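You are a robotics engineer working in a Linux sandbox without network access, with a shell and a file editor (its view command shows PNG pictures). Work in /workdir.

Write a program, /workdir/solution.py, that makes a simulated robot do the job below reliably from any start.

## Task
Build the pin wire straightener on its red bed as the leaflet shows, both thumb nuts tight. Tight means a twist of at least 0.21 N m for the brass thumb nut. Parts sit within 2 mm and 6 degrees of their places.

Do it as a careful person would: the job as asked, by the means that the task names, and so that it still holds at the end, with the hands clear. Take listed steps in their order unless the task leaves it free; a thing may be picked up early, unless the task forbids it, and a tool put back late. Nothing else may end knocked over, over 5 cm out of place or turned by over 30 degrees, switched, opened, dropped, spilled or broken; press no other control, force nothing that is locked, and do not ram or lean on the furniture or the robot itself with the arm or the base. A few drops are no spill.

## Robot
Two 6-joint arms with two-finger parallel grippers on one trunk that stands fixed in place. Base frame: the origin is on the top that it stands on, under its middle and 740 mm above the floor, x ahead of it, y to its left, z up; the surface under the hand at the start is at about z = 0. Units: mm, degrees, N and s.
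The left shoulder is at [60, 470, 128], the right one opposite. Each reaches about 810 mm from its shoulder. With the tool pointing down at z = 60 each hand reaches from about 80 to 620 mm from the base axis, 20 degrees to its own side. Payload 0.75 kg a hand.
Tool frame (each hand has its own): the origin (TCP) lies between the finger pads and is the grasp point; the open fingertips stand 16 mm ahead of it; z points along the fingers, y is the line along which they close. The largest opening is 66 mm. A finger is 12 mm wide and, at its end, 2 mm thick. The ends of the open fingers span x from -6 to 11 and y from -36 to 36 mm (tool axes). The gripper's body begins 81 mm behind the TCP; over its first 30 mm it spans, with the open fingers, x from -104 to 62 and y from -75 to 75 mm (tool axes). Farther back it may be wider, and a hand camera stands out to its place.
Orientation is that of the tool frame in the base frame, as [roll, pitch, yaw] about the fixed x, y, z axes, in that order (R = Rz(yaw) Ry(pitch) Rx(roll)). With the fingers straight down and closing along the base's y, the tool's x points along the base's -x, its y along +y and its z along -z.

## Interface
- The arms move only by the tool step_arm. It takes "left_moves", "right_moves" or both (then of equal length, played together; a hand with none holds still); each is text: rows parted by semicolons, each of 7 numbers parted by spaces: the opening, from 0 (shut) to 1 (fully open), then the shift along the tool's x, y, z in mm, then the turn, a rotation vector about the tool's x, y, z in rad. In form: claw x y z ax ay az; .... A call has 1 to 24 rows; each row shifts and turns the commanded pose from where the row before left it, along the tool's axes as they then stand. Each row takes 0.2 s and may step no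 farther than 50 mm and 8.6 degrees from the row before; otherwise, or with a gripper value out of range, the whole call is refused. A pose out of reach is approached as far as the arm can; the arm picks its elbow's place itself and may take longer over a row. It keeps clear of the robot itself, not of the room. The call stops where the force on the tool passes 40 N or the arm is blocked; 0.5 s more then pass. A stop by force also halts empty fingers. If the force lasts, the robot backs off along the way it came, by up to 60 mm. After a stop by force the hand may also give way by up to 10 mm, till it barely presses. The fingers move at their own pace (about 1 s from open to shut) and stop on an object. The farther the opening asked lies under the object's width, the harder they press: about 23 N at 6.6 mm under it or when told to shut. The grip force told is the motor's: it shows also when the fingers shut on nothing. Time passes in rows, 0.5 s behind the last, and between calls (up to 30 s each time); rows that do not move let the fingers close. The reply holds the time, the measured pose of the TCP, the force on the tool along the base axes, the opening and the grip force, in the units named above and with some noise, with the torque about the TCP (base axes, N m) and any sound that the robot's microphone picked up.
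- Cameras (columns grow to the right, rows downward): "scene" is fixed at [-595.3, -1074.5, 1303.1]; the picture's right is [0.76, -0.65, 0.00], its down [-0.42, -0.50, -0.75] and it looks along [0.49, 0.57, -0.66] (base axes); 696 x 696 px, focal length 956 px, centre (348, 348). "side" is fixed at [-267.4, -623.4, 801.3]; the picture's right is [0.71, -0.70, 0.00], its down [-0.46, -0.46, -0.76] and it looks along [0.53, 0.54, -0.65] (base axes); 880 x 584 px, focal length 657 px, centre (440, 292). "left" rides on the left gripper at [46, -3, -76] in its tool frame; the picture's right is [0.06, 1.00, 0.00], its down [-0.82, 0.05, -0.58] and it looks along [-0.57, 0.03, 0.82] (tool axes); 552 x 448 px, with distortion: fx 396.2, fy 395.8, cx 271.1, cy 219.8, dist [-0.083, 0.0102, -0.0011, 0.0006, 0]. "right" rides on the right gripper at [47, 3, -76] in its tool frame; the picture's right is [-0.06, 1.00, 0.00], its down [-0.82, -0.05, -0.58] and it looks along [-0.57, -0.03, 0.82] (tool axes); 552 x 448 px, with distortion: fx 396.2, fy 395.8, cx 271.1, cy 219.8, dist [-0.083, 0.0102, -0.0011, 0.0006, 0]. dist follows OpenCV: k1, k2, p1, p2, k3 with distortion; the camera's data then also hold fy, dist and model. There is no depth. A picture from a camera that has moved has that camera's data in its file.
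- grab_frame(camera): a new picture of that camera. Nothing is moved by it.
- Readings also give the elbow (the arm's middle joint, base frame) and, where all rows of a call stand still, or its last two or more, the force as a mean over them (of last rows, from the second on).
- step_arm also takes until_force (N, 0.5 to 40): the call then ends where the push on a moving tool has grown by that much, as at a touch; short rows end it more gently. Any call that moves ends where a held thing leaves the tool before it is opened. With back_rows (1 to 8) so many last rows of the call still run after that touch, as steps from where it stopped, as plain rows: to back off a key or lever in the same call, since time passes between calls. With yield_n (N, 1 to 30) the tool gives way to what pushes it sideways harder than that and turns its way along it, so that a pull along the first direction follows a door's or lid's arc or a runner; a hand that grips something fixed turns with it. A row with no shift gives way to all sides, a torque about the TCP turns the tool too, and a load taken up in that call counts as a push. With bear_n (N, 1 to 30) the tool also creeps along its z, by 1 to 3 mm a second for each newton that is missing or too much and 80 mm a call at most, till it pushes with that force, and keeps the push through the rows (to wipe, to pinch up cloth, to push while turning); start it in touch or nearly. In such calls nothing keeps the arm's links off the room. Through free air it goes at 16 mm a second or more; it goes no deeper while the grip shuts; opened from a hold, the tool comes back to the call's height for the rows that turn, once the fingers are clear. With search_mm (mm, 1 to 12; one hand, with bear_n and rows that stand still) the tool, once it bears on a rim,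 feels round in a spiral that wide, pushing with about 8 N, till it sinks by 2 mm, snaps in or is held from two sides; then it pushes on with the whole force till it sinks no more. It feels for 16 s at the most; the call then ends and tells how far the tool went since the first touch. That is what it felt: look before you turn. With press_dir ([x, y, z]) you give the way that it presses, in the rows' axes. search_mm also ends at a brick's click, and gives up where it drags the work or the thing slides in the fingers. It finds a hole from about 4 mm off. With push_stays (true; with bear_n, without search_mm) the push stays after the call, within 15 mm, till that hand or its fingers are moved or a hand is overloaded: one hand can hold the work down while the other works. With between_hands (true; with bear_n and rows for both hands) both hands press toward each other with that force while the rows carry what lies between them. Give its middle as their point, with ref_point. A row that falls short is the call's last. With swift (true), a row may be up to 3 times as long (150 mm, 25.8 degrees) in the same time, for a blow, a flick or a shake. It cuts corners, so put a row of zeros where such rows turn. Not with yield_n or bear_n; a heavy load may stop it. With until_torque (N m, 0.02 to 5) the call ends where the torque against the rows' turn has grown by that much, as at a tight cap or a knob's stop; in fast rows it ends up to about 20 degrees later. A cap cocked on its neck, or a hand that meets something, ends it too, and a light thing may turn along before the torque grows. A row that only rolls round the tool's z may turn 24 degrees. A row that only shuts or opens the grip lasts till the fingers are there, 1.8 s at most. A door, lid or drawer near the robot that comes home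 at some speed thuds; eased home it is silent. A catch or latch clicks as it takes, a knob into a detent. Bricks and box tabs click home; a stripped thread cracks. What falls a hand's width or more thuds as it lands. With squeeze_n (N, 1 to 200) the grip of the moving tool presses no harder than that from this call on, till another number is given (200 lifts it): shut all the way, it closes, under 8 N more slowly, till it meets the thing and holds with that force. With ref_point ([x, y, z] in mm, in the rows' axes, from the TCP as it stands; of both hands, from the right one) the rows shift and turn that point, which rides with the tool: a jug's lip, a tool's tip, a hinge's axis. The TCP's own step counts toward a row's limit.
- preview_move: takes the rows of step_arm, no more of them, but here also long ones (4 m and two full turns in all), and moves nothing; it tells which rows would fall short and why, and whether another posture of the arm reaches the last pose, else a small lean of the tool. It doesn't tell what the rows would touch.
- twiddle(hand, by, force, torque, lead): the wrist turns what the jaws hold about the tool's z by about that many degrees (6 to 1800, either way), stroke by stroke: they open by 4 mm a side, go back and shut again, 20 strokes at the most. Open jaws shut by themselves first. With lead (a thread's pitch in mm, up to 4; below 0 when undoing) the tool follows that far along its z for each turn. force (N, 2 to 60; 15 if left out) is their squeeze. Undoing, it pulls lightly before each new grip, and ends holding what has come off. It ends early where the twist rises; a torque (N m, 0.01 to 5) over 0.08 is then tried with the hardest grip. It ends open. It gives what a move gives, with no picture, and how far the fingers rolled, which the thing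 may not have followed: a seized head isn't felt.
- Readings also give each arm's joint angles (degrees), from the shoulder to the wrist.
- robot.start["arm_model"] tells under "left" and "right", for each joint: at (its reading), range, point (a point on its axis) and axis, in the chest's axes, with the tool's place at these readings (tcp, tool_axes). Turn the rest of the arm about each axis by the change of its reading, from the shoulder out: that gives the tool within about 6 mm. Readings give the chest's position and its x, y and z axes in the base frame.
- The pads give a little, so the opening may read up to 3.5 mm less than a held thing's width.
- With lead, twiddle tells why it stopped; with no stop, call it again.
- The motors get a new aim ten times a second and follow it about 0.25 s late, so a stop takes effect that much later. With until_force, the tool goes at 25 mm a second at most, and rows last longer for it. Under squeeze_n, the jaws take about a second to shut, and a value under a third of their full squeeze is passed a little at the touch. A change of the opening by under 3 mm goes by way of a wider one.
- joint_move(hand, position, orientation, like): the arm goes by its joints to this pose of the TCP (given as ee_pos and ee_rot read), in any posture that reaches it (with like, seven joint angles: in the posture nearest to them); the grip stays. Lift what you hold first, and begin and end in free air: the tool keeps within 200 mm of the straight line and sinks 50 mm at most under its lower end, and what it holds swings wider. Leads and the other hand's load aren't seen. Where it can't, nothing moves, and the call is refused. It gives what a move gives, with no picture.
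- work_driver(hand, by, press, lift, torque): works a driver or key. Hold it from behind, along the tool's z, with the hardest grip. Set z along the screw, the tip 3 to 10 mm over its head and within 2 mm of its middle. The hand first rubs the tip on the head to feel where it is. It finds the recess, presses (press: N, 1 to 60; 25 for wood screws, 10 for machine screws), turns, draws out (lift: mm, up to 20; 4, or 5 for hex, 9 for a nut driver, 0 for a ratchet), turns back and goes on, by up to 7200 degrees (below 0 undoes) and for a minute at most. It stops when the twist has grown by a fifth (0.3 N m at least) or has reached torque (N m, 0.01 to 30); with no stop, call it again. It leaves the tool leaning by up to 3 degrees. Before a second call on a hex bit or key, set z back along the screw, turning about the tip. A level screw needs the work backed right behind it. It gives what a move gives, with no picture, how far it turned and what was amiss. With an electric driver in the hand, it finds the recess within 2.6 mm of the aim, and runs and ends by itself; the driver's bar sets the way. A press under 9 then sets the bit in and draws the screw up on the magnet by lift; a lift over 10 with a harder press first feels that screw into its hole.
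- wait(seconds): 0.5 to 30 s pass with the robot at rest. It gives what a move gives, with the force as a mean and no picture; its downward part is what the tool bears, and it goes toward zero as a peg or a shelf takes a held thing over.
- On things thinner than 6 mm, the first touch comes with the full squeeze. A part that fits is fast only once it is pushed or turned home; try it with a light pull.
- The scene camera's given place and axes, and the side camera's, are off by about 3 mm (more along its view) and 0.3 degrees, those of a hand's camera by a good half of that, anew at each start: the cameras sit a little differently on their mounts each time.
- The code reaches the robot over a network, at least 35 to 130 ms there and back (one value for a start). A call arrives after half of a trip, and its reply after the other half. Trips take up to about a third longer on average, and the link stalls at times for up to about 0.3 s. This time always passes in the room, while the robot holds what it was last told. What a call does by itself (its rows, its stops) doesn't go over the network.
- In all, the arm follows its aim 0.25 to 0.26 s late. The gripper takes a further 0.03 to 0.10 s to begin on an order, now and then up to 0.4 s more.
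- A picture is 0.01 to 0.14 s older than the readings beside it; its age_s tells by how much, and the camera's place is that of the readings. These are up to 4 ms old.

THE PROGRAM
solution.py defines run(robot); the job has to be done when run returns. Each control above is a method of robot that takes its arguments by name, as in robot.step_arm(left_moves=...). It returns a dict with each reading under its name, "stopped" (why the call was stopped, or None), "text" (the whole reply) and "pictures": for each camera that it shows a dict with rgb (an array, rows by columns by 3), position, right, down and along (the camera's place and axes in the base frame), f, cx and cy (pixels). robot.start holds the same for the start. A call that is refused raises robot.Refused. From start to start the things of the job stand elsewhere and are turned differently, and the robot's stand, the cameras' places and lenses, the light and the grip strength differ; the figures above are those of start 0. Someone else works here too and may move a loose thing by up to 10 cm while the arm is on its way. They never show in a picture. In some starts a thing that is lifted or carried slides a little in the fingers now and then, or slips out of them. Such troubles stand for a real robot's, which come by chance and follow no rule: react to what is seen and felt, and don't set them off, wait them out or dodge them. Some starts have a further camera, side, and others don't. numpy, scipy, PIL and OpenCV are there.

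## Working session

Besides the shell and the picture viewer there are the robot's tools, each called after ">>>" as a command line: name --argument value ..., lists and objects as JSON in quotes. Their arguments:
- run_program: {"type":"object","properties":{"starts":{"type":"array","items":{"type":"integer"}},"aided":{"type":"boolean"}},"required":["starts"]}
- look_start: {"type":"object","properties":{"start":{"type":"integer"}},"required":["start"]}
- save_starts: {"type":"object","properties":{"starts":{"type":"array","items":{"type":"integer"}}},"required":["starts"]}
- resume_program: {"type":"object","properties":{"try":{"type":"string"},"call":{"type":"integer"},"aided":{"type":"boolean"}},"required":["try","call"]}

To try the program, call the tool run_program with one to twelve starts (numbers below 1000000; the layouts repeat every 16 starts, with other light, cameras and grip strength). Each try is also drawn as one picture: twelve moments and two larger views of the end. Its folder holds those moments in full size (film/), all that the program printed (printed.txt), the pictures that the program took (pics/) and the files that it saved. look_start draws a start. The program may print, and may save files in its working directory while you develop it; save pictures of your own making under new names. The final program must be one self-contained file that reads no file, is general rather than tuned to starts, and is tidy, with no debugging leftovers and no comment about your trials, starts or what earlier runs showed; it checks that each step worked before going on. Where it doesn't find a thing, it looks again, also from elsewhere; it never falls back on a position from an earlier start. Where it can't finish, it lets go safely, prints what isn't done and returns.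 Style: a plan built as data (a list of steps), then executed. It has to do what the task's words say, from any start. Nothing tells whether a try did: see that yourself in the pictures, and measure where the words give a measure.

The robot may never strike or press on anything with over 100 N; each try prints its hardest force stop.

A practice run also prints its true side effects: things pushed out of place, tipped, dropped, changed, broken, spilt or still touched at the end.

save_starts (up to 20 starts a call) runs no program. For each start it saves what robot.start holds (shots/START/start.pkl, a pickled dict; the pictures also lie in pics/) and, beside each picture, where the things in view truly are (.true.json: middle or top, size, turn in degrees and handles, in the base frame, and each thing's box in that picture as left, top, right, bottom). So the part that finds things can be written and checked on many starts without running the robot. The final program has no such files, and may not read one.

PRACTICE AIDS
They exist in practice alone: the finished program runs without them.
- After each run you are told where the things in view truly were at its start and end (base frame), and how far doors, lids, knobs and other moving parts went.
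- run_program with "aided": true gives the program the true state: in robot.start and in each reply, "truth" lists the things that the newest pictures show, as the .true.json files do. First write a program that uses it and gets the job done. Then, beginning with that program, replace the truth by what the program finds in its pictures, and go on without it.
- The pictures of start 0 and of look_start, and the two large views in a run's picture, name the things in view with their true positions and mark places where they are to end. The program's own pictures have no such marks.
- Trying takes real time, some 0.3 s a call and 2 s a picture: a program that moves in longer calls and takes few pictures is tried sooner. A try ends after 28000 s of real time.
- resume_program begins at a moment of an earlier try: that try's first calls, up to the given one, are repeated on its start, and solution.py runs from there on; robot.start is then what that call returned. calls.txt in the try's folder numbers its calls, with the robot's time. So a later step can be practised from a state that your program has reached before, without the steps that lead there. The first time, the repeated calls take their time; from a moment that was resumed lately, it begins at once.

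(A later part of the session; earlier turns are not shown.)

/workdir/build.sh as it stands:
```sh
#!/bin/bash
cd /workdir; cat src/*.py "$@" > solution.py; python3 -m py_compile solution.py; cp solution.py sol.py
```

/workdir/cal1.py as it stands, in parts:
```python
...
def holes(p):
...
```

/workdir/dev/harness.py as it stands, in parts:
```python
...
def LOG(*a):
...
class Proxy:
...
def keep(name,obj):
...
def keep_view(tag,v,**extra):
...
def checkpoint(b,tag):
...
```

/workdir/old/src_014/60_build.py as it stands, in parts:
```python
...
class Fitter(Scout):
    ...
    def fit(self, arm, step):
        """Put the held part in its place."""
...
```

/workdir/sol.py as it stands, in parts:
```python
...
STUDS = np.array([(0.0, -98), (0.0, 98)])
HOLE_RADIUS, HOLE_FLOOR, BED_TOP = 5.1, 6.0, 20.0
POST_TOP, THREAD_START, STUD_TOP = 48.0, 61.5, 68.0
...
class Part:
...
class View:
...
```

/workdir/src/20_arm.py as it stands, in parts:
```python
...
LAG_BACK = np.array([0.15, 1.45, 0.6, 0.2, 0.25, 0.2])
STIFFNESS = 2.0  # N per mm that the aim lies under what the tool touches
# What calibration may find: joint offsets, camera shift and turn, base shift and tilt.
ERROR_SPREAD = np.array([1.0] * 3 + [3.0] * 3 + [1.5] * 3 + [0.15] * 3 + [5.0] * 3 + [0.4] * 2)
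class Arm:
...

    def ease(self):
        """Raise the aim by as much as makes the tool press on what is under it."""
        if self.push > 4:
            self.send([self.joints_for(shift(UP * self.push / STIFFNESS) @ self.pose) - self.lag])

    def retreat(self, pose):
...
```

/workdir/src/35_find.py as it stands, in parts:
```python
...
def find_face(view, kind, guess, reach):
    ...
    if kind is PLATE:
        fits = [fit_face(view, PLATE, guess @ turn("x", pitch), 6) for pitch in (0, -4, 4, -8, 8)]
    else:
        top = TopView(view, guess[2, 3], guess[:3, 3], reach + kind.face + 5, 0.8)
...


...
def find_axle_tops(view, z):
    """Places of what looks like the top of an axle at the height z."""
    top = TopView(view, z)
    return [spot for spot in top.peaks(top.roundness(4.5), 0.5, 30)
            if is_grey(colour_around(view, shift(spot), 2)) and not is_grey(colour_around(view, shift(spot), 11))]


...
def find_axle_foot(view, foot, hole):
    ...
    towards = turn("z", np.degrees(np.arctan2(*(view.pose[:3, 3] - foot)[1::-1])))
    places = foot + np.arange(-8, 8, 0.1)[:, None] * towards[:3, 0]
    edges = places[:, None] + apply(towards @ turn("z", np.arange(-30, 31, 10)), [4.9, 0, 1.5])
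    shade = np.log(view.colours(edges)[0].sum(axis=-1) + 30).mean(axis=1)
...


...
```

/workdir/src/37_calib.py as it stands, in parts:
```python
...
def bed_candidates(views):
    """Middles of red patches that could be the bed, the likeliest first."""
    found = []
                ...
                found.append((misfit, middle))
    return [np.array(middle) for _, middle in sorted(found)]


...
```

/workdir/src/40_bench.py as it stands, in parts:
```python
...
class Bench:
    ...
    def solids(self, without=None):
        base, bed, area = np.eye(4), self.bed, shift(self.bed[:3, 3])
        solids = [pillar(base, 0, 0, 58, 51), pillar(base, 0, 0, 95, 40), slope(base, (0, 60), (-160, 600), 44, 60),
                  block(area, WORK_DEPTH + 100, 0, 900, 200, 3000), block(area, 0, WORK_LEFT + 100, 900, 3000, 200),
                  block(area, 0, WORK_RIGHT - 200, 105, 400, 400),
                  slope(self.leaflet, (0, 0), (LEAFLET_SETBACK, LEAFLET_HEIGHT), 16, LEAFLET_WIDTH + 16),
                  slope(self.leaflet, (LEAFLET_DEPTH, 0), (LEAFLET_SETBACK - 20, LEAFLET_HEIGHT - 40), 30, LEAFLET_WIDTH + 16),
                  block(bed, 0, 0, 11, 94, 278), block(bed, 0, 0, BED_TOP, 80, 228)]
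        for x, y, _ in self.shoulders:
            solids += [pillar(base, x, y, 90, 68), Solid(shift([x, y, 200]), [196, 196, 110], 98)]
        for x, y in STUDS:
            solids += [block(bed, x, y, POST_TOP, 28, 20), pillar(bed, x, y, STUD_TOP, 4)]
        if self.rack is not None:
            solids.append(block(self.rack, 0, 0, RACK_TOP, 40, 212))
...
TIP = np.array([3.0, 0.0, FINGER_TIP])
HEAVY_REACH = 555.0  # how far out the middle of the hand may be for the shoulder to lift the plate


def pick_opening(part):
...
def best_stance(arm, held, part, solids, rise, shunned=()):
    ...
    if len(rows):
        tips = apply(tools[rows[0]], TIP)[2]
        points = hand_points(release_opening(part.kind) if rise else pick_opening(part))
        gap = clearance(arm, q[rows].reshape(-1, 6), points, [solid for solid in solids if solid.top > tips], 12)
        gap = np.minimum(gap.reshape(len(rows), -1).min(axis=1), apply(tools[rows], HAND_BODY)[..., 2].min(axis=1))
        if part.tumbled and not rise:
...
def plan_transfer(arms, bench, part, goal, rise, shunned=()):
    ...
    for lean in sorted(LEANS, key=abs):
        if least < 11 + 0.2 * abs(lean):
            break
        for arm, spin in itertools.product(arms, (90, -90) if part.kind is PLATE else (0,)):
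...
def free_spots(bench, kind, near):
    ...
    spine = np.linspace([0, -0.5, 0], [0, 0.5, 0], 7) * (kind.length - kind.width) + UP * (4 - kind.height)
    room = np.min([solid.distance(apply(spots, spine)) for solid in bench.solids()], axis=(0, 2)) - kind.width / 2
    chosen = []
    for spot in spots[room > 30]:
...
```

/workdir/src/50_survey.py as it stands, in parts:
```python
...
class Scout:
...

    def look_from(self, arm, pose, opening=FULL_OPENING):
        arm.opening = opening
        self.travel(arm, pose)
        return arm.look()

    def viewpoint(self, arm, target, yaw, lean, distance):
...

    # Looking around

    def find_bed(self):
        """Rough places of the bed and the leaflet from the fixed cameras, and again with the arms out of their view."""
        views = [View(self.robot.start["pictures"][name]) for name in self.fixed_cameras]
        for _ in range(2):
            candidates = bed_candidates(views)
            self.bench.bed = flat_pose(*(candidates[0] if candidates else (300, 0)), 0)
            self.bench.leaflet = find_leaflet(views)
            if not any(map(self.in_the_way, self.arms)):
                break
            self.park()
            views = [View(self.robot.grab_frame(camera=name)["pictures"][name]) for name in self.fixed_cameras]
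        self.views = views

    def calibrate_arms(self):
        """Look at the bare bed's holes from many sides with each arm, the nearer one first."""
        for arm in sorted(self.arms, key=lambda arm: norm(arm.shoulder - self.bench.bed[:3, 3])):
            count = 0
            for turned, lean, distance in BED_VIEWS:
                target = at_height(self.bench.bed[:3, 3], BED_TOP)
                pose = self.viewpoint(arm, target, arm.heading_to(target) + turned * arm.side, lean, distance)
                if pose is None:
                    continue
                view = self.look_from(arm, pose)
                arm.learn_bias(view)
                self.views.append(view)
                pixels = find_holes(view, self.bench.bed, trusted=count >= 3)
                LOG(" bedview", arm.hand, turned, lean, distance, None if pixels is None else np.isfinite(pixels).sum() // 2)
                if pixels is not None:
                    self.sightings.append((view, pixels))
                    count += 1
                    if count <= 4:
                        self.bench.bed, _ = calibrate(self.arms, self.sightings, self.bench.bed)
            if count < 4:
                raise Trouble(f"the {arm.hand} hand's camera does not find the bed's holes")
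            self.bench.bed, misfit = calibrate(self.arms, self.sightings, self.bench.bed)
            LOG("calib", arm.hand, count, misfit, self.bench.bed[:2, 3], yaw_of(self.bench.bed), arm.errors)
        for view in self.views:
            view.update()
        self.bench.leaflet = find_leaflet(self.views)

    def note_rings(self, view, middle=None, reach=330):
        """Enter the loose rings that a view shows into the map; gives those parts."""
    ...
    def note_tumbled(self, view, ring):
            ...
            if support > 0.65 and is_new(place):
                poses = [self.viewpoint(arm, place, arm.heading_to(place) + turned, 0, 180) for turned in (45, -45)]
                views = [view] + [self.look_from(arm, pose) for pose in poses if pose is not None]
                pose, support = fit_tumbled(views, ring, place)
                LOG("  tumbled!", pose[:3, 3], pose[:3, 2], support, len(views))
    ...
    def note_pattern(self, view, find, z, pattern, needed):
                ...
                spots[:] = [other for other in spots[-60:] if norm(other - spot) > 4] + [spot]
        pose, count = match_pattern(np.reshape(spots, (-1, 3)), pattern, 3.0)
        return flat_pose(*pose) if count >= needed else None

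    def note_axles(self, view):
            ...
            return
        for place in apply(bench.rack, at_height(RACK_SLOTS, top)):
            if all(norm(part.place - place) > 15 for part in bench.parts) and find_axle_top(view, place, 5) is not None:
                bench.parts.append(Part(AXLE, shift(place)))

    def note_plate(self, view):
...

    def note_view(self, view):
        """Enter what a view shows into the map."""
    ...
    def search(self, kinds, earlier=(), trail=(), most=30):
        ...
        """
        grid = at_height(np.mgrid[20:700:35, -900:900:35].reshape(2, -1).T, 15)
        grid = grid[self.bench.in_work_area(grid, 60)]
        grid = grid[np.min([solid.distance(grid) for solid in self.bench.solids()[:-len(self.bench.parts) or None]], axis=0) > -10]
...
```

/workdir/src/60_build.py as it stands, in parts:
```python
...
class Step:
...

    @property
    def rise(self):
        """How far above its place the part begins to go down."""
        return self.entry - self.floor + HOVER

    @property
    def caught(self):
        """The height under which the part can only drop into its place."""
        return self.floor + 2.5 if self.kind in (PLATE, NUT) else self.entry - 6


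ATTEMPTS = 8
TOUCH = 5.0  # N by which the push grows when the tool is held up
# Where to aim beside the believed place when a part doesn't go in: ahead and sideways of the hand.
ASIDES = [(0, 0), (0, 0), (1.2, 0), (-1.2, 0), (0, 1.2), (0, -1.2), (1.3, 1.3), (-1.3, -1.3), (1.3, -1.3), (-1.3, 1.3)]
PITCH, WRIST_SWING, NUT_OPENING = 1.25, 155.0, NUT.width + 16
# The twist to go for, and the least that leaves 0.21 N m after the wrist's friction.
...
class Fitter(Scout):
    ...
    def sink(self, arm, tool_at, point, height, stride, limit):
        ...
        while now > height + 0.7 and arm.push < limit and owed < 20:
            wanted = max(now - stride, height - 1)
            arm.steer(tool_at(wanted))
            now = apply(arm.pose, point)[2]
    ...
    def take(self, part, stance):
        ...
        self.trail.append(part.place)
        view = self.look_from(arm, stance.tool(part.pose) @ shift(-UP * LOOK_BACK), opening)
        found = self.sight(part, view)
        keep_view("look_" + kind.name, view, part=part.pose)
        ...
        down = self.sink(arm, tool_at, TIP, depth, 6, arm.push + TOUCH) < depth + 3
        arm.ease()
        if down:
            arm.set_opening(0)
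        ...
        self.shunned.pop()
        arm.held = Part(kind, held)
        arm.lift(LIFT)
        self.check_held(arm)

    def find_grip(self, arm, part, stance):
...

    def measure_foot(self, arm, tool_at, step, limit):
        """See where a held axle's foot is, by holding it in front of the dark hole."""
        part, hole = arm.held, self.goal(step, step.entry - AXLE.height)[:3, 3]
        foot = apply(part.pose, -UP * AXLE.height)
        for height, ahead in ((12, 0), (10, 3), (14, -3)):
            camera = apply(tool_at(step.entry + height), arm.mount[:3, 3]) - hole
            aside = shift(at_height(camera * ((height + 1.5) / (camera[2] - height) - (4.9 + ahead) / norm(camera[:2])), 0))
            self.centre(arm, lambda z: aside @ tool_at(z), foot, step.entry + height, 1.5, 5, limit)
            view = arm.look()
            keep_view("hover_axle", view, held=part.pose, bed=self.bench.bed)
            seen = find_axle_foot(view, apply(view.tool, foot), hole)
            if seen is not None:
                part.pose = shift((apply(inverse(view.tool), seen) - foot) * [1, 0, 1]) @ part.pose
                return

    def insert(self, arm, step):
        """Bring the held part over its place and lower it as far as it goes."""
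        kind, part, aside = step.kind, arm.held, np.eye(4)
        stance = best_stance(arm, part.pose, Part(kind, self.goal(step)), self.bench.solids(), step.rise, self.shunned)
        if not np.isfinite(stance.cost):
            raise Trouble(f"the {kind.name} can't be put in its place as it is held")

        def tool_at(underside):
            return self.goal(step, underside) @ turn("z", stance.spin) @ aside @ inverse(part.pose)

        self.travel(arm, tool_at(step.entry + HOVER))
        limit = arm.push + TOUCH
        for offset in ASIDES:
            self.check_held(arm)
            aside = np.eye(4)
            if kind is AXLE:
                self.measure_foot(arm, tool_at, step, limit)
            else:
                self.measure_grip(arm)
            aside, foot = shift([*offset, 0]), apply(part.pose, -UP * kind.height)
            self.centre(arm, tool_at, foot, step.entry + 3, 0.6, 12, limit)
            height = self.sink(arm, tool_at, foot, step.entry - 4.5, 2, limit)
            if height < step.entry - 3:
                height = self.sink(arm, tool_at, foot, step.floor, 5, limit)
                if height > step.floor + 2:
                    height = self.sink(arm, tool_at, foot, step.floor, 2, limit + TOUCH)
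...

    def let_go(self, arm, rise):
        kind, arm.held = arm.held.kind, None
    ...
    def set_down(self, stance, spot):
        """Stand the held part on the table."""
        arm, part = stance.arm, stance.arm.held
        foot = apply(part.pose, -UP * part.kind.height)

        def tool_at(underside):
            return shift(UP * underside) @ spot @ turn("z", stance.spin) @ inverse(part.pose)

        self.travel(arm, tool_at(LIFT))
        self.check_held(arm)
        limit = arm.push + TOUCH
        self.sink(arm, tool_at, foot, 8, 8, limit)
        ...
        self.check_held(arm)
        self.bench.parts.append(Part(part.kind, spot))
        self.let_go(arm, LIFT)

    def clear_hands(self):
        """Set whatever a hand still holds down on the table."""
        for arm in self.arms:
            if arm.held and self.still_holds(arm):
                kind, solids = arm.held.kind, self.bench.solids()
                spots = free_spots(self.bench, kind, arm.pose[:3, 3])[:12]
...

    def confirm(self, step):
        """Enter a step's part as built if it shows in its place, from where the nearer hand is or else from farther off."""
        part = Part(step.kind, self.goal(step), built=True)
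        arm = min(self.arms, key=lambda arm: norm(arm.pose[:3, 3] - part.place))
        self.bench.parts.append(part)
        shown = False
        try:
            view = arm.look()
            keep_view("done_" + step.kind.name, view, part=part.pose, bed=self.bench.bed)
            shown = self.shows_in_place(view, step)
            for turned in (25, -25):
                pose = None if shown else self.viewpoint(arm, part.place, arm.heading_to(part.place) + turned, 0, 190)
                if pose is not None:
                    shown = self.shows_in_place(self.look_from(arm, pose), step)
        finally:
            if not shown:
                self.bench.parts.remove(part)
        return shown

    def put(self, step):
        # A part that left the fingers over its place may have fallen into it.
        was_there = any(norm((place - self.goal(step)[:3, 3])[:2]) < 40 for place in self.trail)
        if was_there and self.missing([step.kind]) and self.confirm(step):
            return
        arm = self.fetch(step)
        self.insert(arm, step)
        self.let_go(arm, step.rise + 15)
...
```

```bash
cd /workdir && rm -rf old/src_015 && cp -r src old/src_015 && python3 - <<'E'
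def sub(p,*pairs):
    s=open(p).read()
    for a,b in pairs:
        assert s.count(a)==1,(p,a,s.count(a))
        s=s.replace(a,b)
    open(p,'w').write(s)

sub('src/20_arm.py',
('''STIFFNESS = 2.0  # N per mm that the aim lies under what the tool touches
''','''STIFFNESS = 800.0  # N of push per radian that the aim lies under what the tool touches, as seen from the shoulder
'''),
('''    def ease(self):
        """Raise the aim by as much as makes the tool press on what is under it."""
        if self.push > 4:
            self.send([self.joints_for(shift(UP * self.push / STIFFNESS) @ self.pose) - self.lag])
''','''    def ease(self, wanted=2.0):
        """Raise the aim by as much as makes the tool push harder than wanted."""
        if self.push > wanted + 2:
            rise = (self.push - wanted) * norm((self.pose[:3, 3] - self.shoulder)[:2]) / STIFFNESS
            self.send([self.joints_for(shift(UP * rise) @ self.pose) - self.lag])
'''))

sub('src/35_find.py',
('''    top = TopView(view, z)
    return [spot for spot in top.peaks(top.roundness(4.5), 0.5, 30)
            if is_grey(colour_around(view, shift(spot), 2)) and not is_grey(colour_around(view, shift(spot), 11))]
''','''    top = TopView(view, z)
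    return [spot for spot in top.peaks(top.roundness(4.5) * (top.pale_disc(AXLE.face) > 0.12), 0.5, 30)
            if is_grey(colour_around(view, shift(spot), 2))]
'''),
('''    places = foot + np.arange(-8, 8, 0.1)[:, None] * towards[:3, 0]
''','''    places = foot + np.arange(-12, 12, 0.1)[:, None] * towards[:3, 0]
'''),
('''        fits = [fit_face(view, PLATE, guess @ turn("x", pitch), 6) for pitch in (0, -4, 4, -8, 8)]
''','''        fits = [fit_face(view, PLATE, guess @ turn("x", pitch), 6 if pitch == 0 else 4) for pitch in (0, -3, 3, -6, 6, -9, 9, -12, 12)]
'''))

sub('src/40_bench.py',
('''        base, bed, area = np.eye(4), self.bed, shift(self.bed[:3, 3])
        solids = [pillar(base, 0, 0, 58, 51), pillar(base, 0, 0, 95, 40), slope(base, (0, 60), (-160, 600), 44, 60),
                  block(area, WORK_DEPTH + 100, 0, 900, 200, 3000), block(area, 0, WORK_LEFT + 100, 900, 3000, 200),
                  block(area, 0, WORK_RIGHT - 200, 105, 400, 400),
                  slope(self.leaflet, (0, 0), (LEAFLET_SETBACK, LEAFLET_HEIGHT), 16, LEAFLET_WIDTH + 16),
                  slope(self.leaflet, (LEAFLET_DEPTH, 0), (LEAFLET_SETBACK - 20, LEAFLET_HEIGHT - 40), 30, LEAFLET_WIDTH + 16),
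                  block(bed, 0, 0, 11, 94, 278), block(bed, 0, 0, BED_TOP, 80, 228)]
        for x, y, _ in self.shoulders:
            solids += [pillar(base, x, y, 90, 68), Solid(shift([x, y, 200]), [196, 196, 110], 98)]
        for x, y in STUDS:
            solids += [block(bed, x, y, POST_TOP, 28, 20), pillar(bed, x, y, STUD_TOP, 4)]
''','''        base, bed = np.eye(4), self.bed
        solids = [pillar(base, 0, 0, 58, 51), pillar(base, 0, 0, 95, 40), slope(base, (0, 60), (-160, 600), 44, 60),
                  slope(self.leaflet, (0, 0), (LEAFLET_SETBACK, LEAFLET_HEIGHT), 16, LEAFLET_WIDTH + 16),
                  slope(self.leaflet, (LEAFLET_DEPTH, 0), (LEAFLET_SETBACK - 20, LEAFLET_HEIGHT - 40), 30, LEAFLET_WIDTH + 16)]
        for x, y, _ in self.shoulders:
            solids += [pillar(base, x, y, 90, 68), Solid(shift([x, y, 200]), [196, 196, 110], 98)]
        if bed is not None:
            area = shift(bed[:3, 3])
            solids += [block(area, WORK_DEPTH + 100, 0, 900, 200, 3000), block(area, 0, WORK_LEFT + 100, 900, 3000, 200),
                       block(area, 0, WORK_RIGHT - 200, 105, 400, 400),
                       block(bed, 0, 0, 11, 94, 278), block(bed, 0, 0, BED_TOP, 80, 228)]
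            for x, y in STUDS:
                solids += [block(bed, x, y, POST_TOP, 28, 20), pillar(bed, x, y, STUD_TOP, 4)]
'''),
('''HEAVY_REACH = 555.0  # how far out the middle of the hand may be for the shoulder to lift the plate
''','''HEAVY_REACH = 555.0  # how far out the middle of the hand may be for the shoulder to lift the plate
PLATE_LEAN = 20.0  # leaning more, the fingers hold the plate by their corners alone and it tips
'''),
('''        tips = apply(tools[rows[0]], TIP)[2]
        points = hand_points(release_opening(part.kind) if rise else pick_opening(part))
        gap = clearance(arm, q[rows].reshape(-1, 6), points, [solid for solid in solids if solid.top > tips], 12)
''','''        level = max(apply(tools[rows[0]], TIP)[2], part.place[2] - part.kind.height + 0.5)
        points = hand_points(release_opening(part.kind) if rise else pick_opening(part))
        gap = clearance(arm, q[rows].reshape(-1, 6), points, [solid for solid in solids if solid.top > level], 12)
'''),
('''        if least < 11 + 0.2 * abs(lean):
''','''        if least < 11 + 0.2 * abs(lean) or (part.kind is PLATE and abs(lean) > PLATE_LEAN):
'''),
('''    room = np.min([solid.distance(apply(spots, spine)) for solid in bench.solids()], axis=(0, 2)) - kind.width / 2
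''','''    solids = bench.solids() + [pillar(np.eye(4), x, y, 90, 145) for x, y, _ in bench.shoulders]
    room = np.min([solid.distance(apply(spots, spine)) for solid in solids], axis=(0, 2)) - kind.width / 2
'''))
E
grep -n "bed is None\|self.bench.bed" src/50_survey.py | head -30
```

```text
39:        bed = self.bench.bed
124:            self.bench.bed = flat_pose(*(candidates[0] if candidates else (300, 0)), 0)
134:        for arm in sorted(self.arms, key=lambda arm: norm(arm.shoulder - self.bench.bed[:3, 3])):
137:                target = at_height(self.bench.bed[:3, 3], BED_TOP)
144:                pixels = find_holes(view, self.bench.bed, trusted=count >= 3)
150:                        self.bench.bed, _ = calibrate(self.arms, self.sightings, self.bench.bed)
153:            self.bench.bed, misfit = calibrate(self.arms, self.sightings, self.bench.bed)
154:            LOG("calib", arm.hand, count, misfit, self.bench.bed[:2, 3], yaw_of(self.bench.bed), arm.errors)
230:            self.note_rings(view, self.bench.bed[:3, 3], 520)
```

```bash
cd /workdir && python3 - <<'E'
def sub(p,*pairs):
    s=open(p).read()
    for a,b in pairs:
        if isinstance(a,tuple):
            assert s.count(a[0])==1 and s.count(a[1])==1,(p,a,s.count(a[0]),s.count(a[1]))
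            i,j=s.index(a[0]),s.index(a[1]); s=s[:i]+b+s[j:]
        else:
            assert s.count(a)==1,(p,a,s.count(a)); s=s.replace(a,b)
    open(p,'w').write(s)
open('dev/sub.py','w').write('''def sub(p,*pairs):
    s=open(p).read()
    for a,b in pairs:
        if isinstance(a,tuple):
            assert s.count(a[0])==1 and s.count(a[1])==1,(p,a,s.count(a[0]),s.count(a[1]))
            i,j=s.index(a[0]),s.index(a[1]); s=s[:i]+b+s[j:]
        else:
            assert s.count(a)==1,(p,a,s.count(a)); s=s.replace(a,b)
    open(p,'w').write(s)
''')

sub('src/10_core.py',
('''    @property
    def tumbled(self):''','''    @property
    def foot(self):
        return apply(self.pose, -UP * self.kind.height)

    @property
    def tumbled(self):'''))

sub('src/50_survey.py',
(('''    def look_from(self, arm, pose, opening=FULL_OPENING):''','''    def note_rings(self, view, middle=None, reach=330):'''),
'''    # Looking around

    def glance(self, arm, pose):
        """The view from a pose, or None if the arm doesn't get there."""
        arm.opening = FULL_OPENING
        try:
            self.travel(arm, pose)
        except Trouble as trouble:
            LOG("NO GLANCE", trouble)
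            return None
        return arm.look()

    def look_at(self, arm, target, turned, lean, distance):
        """A view of a target from a clear pose near the wished one (`turned` is off the arm's heading), or None."""
        options = itertools.product((0, -15, 15, -30, 30), (0, 6, 12, 20, 28), (0, 25, 50, 90, 140))
        options = np.array(sorted(options, key=lambda option: np.abs(option) @ [1, 1.5, 0.5]))
        poses = tool_pose(target, arm.heading_to(target) + turned + options[:, 0], lean + options[:, 1],
                          arm.mount[:3, 3] + BEST_RAY * (distance + options[:, 2:]))
        arm.opening = FULL_OPENING
        for pose in poses[arm.reaches(poses, 6)]:
            if self.gaps(arm, arm.joints_for(pose)[None])[0] >= TRAVEL_GAP:
                return self.glance(arm, pose)
        return None

    def note_overview(self):
        """Rough places of the leaflet and the bed from the fixed cameras."""
        self.views = [View(self.robot.grab_frame(camera=name)["pictures"][name]) for name in self.fixed_cameras]
        self.bench.leaflet = find_leaflet(self.views)
        self.bench.bed = next(iter(bed_candidates(self.views)), None)

    def red_patches(self):
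        """Where the bed may be, as the fixed cameras show and then as the hands' cameras do."""
        yield from bed_candidates(self.views)[:2]
        for heading, arm in itertools.product((-60, -20), self.arms):
            place = arm.shoulder + apply(turn("z", heading * arm.side), [260, 0, 200])
            view = self.glance(arm, tool_pose(place, heading * arm.side, 20))
            yield from bed_candidates([view])[:1] if view else []

    def find_bed(self):
        """Move the arms out of the fixed cameras' view, and try the red patches until one has the bed's holes."""
        self.note_overview()
        self.park()
        self.note_overview()
        for self.bench.bed in self.red_patches():
            self.sightings = []
            if all(map(self.calibrate_arm, sorted(self.arms, key=lambda arm: norm(arm.shoulder - self.bench.bed[:3, 3])))):
                for view in self.views:
                    view.update()
                self.bench.leaflet = find_leaflet(self.views)
                return
        raise Trouble("the red bed is not to be seen")

    def calibrate_arm(self, arm):
        """Look at the bare bed's holes from many sides; gives whether they showed often enough."""
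        count = 0
        for turned, lean, distance in BED_VIEWS:
            view = self.look_at(arm, at_height(self.bench.bed[:3, 3], BED_TOP), turned * arm.side, lean, distance)
            if view is None:
                continue
            arm.learn_bias(view)
            self.views.append(view)
            pixels = find_holes(view, self.bench.bed, trusted=count >= 3)
            LOG(" bedview", arm.hand, turned, lean, distance, None if pixels is None else np.isfinite(pixels).sum() // 2)
            if pixels is not None:
                self.sightings.append((view, pixels))
                count += 1
                if count <= 4:
                    self.bench.bed, _ = calibrate(self.arms, self.sightings, self.bench.bed)
        if count < 4:
            return False
        self.bench.bed, misfit = calibrate(self.arms, self.sightings, self.bench.bed)
        LOG("calib", arm.hand, count, misfit, self.bench.bed[:2, 3], yaw_of(self.bench.bed), arm.errors)
        return misfit < 1

'''),
('''                poses = [self.viewpoint(arm, place, arm.heading_to(place) + turned, 0, 180) for turned in (45, -45)]
                views = [view] + [self.look_from(arm, pose) for pose in poses if pose is not None]
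''','''                views = [view, *filter(None, (self.look_at(arm, place, turned, 0, 180) for turned in (45, -45)))]
'''),
('''        pose, count = match_pattern(np.reshape(spots, (-1, 3)), pattern, 3.0)
''','''        pose, count = match_pattern(np.reshape(spots, (-1, 3)), pattern, 3.5)
'''),
('''        for place in apply(bench.rack, at_height(RACK_SLOTS, top)):
            if all(norm(part.place - place) > 15 for part in bench.parts) and find_axle_top(view, place, 5) is not None:
                bench.parts.append(Part(AXLE, shift(place)))
''','''        slots = [place for place in apply(bench.rack, at_height(RACK_SLOTS, top)) if find_axle_top(view, place, 5) is not None]
        strays = [place for place in find_axle_tops(view, AXLE.height) if bench.in_work_area(place) and not bench.on_fixture(place)]
        for place in slots + strays:
            if self.missing([AXLE]) and all(norm(part.place - place) > 25 for part in bench.parts):
                bench.parts.append(Part(AXLE, shift(place)))
'''),
('''        grid = at_height(np.mgrid[20:700:35, -900:900:35].reshape(2, -1).T, 15)
''','''        grid = at_height(np.mgrid[20:700:35, -900:900:35].reshape(2, -1).T, max(kind.height for kind in kinds))
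'''),
('''            view = self.look_from(arm, pose)
            self.views.append(view)
            self.note_view(view)
''','''            view = self.glance(arm, pose)
            if view is None:
                continue
            self.views.append(view)
            self.note_view(view)
'''))

sub('src/37_calib.py',
('''    """Middles of red patches that could be the bed, the likeliest first."""''','''    """Poses of red patches that could be the bed, the likeliest first."""'''),
('''    return [np.array(middle) for _, middle in sorted(found)]''','''    return [flat_pose(*middle, 0) for _, middle in sorted(found)]'''))

sub('src/60_build.py',
('''        return self.floor + 2.5 if self.kind in (PLATE, NUT) else self.entry - 6
''','''        return self.floor + 2.5 if self.kind in (PLATE, NUT) else self.entry - 6


def guide(held, seat, aside=(0, 0)):
    """A function that gives, for each height of a held part's underside, the tool's pose that has it over a seat."""
    return lambda underside: (shift(UP * (underside + held.kind.height - seat[2, 3])) @ seat
                              @ shift([*aside, 0]) @ inverse(held.pose))
'''),
('''            wanted = max(now - stride, height - 1)
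''','''            wanted = max(now - min(stride, 1.5 + (now - height) / 3), height - 1)
'''),
('''        view = self.look_from(arm, stance.tool(part.pose) @ shift(-UP * LOOK_BACK), opening)
''','''        arm.opening = opening
        self.travel(arm, stance.tool(part.pose) @ shift(-UP * LOOK_BACK))
        view = arm.look()
'''),
('''        arm.ease()
        if down:''','''        arm.ease(4)
        if down:'''),
('''        arm.held = Part(kind, held)
        arm.lift(LIFT)
''','''        arm.held = Part(kind, held)
        if not self.on_studs(arm):
            arm.lift(LIFT)
'''),
(('''    def measure_foot(self, arm, tool_at, step, limit):''','''    def let_go(self, arm, rise):'''),
'''    def measure_foot(self, arm, tool_at, step, limit):
        """See where a held axle's foot is, by holding it in front of the dark hole."""
        part, hole, height = arm.held, self.goal(step, step.entry - AXLE.height)[:3, 3], 14
        camera = apply(tool_at(step.entry + height), arm.mount[:3, 3]) - hole
        for ahead in (0, 3.5, -3.5, 7, -7):
            aside = shift(at_height(camera * ((height + 1.5) / (camera[2] - height) - (4.9 + ahead) / norm(camera[:2])), 0))
            self.centre(arm, lambda z: aside @ tool_at(z), part.foot, step.entry + height, 1.5, 5, limit)
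            view = arm.look()
            keep_view("hover_axle", view, held=part.pose, bed=self.bench.bed)
            seen = find_axle_foot(view, apply(view.tool, part.foot), hole)
            if seen is not None:
                part.pose = shift((apply(inverse(view.tool), seen) - part.foot) * [1, 0, 1]) @ part.pose
                return

    def lower_part(self, arm, step, seat):
        """Lower an axle or a ring into its place, drawing back and aiming anew where it is held up; gives whether it went in."""
        part, limit = arm.held, arm.push + TOUCH
        for aside in ASIDES:
            self.check_held(arm)
            unmeasured = part.pose
            if part.kind is AXLE:
                self.measure_foot(arm, guide(part, seat), step, limit)
            else:
                self.measure_grip(arm)
            tool_at = guide(part, seat, aside)
            self.centre(arm, tool_at, part.foot, step.entry + 3, 0.6, 12, limit)
            height = self.sink(arm, tool_at, part.foot, step.entry - 4.5, 2, limit)
            if height < step.entry - 3:
                height = self.sink(arm, tool_at, part.foot, step.floor, 5, limit)
                if height > step.floor + 2:
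                    height = self.sink(arm, tool_at, part.foot, step.floor, 2, limit + TOUCH)
            self.check_held(arm)
            if height < step.caught:
                return True
            LOG("  STALL", height - step.entry)
            keep_view("stall_" + part.kind.name, arm.look(), held=part.pose, bed=self.bench.bed)
            if height > step.entry + 1.8:
                # Touching early means that the part has slid down in the fingers, which looked like a shift.
                part.pose = unmeasured @ shift(UP * (step.entry - height))
            arm.ease()
            arm.retreat(tool_at(step.entry + 16))
        return False

    def on_studs(self, arm):
        """Whether an arm holds the plate where a stud may be through it."""
        offset = apply(inverse(self.bench.bed) @ arm.pose, arm.held.foot)
        return arm.held.kind is PLATE and norm(offset[:2]) < 8 and offset[2] < STUD_TOP + 3

    def lower_plate(self, arm, step, seat):
        """Work the plate down over the studs and then the axles; gives whether it went on.

        Drawn back it would hook on a stud, so where it is held up it is only levelled and shifted a little.
        """
        part, free, asides, held_up = arm.held, min(arm.push, 0), ASIDES * 2, True
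        while asides:
            self.check_held(arm)
            self.measure_grip(arm)
            ends = apply(arm.pose @ part.pose, at_height(STUDS, -PLATE.height))[:, 2]
            top, tool_at = min(ends.max(), step.entry + 1), guide(part, seat)
            LOG("  ends", ends)
            if held_up or np.ptp(ends) > 4:
                tool_at = guide(part, seat, asides.pop(0))
                self.centre(arm, tool_at, part.foot, top + 2, 0.6, 12 if top > step.entry else 4, free + TOUCH)
            stage = step.entry - 6 if top > step.entry - 2.5 else step.floor
            height = self.sink(arm, tool_at, part.foot, stage, 2 if stage > step.floor else 4, free + 2.5 * TOUCH)
            if height < step.caught + 2:
                self.check_held(arm)
                return True
            held_up = height > stage + 2 or top < step.entry + 1 and stage > step.floor
            if held_up:
                LOG("  STALL", height - step.entry)
                arm.ease(free + 2)
        return False

    def insert(self, arm, step):
        """Bring the held part over its place and lower it as far as it goes."""
        kind = step.kind
        stance = best_stance(arm, arm.held.pose, Part(kind, self.goal(step)), self.bench.solids(), step.rise, self.shunned)
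        if not np.isfinite(stance.cost):
            raise Trouble(f"the {kind.name} can't be put in its place as it is held")
        seat = self.goal(step) @ turn("z", stance.spin)
        if not self.on_studs(arm):
            self.travel(arm, guide(arm.held, seat)(step.entry + HOVER))
        if not (self.lower_plate if kind is PLATE else self.lower_part)(arm, step, seat):
            self.shunned.append(arm.pose)
            raise Trouble(f"the {kind.name} does not go into its place")

'''),
(('''        arm, part = stance.arm, stance.arm.held
''','''        self.bench.parts.append(Part(part.kind, spot))
'''),
'''        arm, part = stance.arm, stance.arm.held
        tool_at = guide(part, spot @ turn("z", stance.spin))
        self.travel(arm, tool_at(LIFT))
        self.check_held(arm)
        limit = arm.push + TOUCH
        self.sink(arm, tool_at, part.foot, 6, 8, limit)
        self.sink(arm, tool_at, part.foot, -8, 2.5, limit)
        self.check_held(arm)
'''),
('''        """Set whatever a hand still holds down on the table."""
        for arm in self.arms:
            if arm.held and self.still_holds(arm):
''','''        """Set whatever a hand still holds down on the table.  A plate that is on the studs stays there."""
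        for arm in self.arms:
            if arm.held and self.on_studs(arm):
                self.let_go(arm, LIFT)
            if arm.held and self.still_holds(arm):
'''),
(('''    def confirm(self, step):''','''        arm = self.fetch(step)
        self.insert(arm, step)'''),
'''    def confirm(self, step):
        """Enter a step's part as built if it shows in its place, from where the nearer hand is or else from farther off."""
        part = Part(step.kind, self.goal(step), built=True)
        arm = min(self.arms, key=lambda arm: norm(arm.pose[:3, 3] - part.place))
        views = [arm.look()]
        keep_view("done_" + step.kind.name, views[0], part=part.pose, bed=self.bench.bed)
        self.bench.parts.append(part)
        for turned in (25, -25, None):
            if views[-1] and self.shows_in_place(views[-1], step):
                return True
            views.append(turned and self.look_at(arm, part.place, turned, 0, 190))
        self.bench.parts.remove(part)
        if step.kind is PLATE:
            self.note_resting_plate(filter(None, views))
        return False

    def put(self, step):
        # A part that left the fingers over its place may have fallen into it.
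        was_there = any(norm((place - self.goal(step)[:3, 3])[:2]) < 40 for place in self.trail)
        if was_there and self.missing([step.kind]) and self.confirm(step):
            return
'''))
sub('src/50_survey.py',
('''    def note_view(self, view):''','''    def note_resting_plate(self, views):
        """Enter the plate if it rests above its place, on the studs or the axles."""
        fits = [(view, *find_face(view, PLATE, self.bench.bed @ shift(UP * z), 0)) for view in views for z in (59, 64, 69, 74)]
        view, pose, support = max(fits, key=lambda fit: fit[2])
        LOG("  resting", apply(inverse(self.bench.bed), pose[:3, 3]), pose[:3, 2], support)
        if support > 0.5 and has_colour_of(PLATE, view, pose):
            self.bench.parts.append(Part(PLATE, pose))

    def note_view(self, view):'''))
E
cat > dev/t_all.py <<'E'
def run(robot):
    global _R
    _R=robot=Proxy(robot); b=Fitter(robot); i=-1
    try:
        b.find_bed(); b.survey(); checkpoint(b,'survey')
        for p in b.bench.parts: LOG(p.kind.name,p.place,p.quality)
        for i,step in enumerate(make_plan()):
            b.do(step)
            checkpoint(b,f'step{i}')
        b.park()
    except Trouble as e: print('trouble',i,e)
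    except Exception: print('crash',i); LOG(traceback.format_exc())
    finally: keep('trace',_T)
E
./build.sh dev/harness.py dev/t_all.py; grep -n "look_from\|viewpoint" src/*.py
```

```text
(no output)
```

```bash
cd /workdir; wc -l src/*.py dev/*.py
```

```text
   154 src/10_core.py
   138 src/15_view.py
   228 src/20_arm.py
   245 src/35_find.py
    65 src/37_calib.py
   227 src/40_bench.py
   309 src/50_survey.py
   456 src/60_build.py
    35 dev/collect.py
    44 dev/harness.py
    58 dev/off.py
    15 dev/plantest.py
    17 dev/plot.py
    14 dev/show.py
    19 dev/slides.py
     9 dev/sub.py
    13 dev/t_all.py
    15 dev/t_ik.py
    11 dev/t_resume.py
    42 dev/t_servo.py
     8 dev/t_survey.py
  2122 total
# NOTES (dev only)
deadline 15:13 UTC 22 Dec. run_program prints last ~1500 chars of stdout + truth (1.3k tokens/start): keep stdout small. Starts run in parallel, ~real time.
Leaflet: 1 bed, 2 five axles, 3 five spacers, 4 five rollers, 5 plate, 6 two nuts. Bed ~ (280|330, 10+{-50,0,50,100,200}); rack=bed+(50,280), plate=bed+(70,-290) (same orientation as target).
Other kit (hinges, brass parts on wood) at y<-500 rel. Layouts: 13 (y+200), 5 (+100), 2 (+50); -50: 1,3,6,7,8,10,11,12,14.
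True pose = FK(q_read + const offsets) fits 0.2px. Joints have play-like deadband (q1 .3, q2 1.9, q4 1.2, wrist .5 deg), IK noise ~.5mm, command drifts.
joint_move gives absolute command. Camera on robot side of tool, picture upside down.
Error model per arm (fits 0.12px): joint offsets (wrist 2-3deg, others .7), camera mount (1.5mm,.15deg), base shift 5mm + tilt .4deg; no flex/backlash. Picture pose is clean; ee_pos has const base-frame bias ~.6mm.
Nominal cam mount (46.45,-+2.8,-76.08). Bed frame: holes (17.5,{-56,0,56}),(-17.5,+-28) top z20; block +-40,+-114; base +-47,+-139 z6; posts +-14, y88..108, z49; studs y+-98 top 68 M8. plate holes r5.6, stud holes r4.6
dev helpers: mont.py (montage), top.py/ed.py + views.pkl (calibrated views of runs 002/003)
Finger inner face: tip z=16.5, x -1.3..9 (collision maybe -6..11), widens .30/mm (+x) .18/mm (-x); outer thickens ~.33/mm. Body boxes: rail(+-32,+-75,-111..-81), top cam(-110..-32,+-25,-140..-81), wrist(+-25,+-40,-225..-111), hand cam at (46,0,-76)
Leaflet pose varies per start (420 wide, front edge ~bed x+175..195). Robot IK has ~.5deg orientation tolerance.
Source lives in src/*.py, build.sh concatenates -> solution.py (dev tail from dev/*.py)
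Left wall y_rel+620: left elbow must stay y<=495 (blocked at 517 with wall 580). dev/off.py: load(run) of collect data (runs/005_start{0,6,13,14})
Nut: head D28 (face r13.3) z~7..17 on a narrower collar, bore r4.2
files >40MB are lost on restart. dev/harness.py (LOG, keep_view, checkpoint/restore), build: ./build.sh dev/harness.py dev/t_all.py
```

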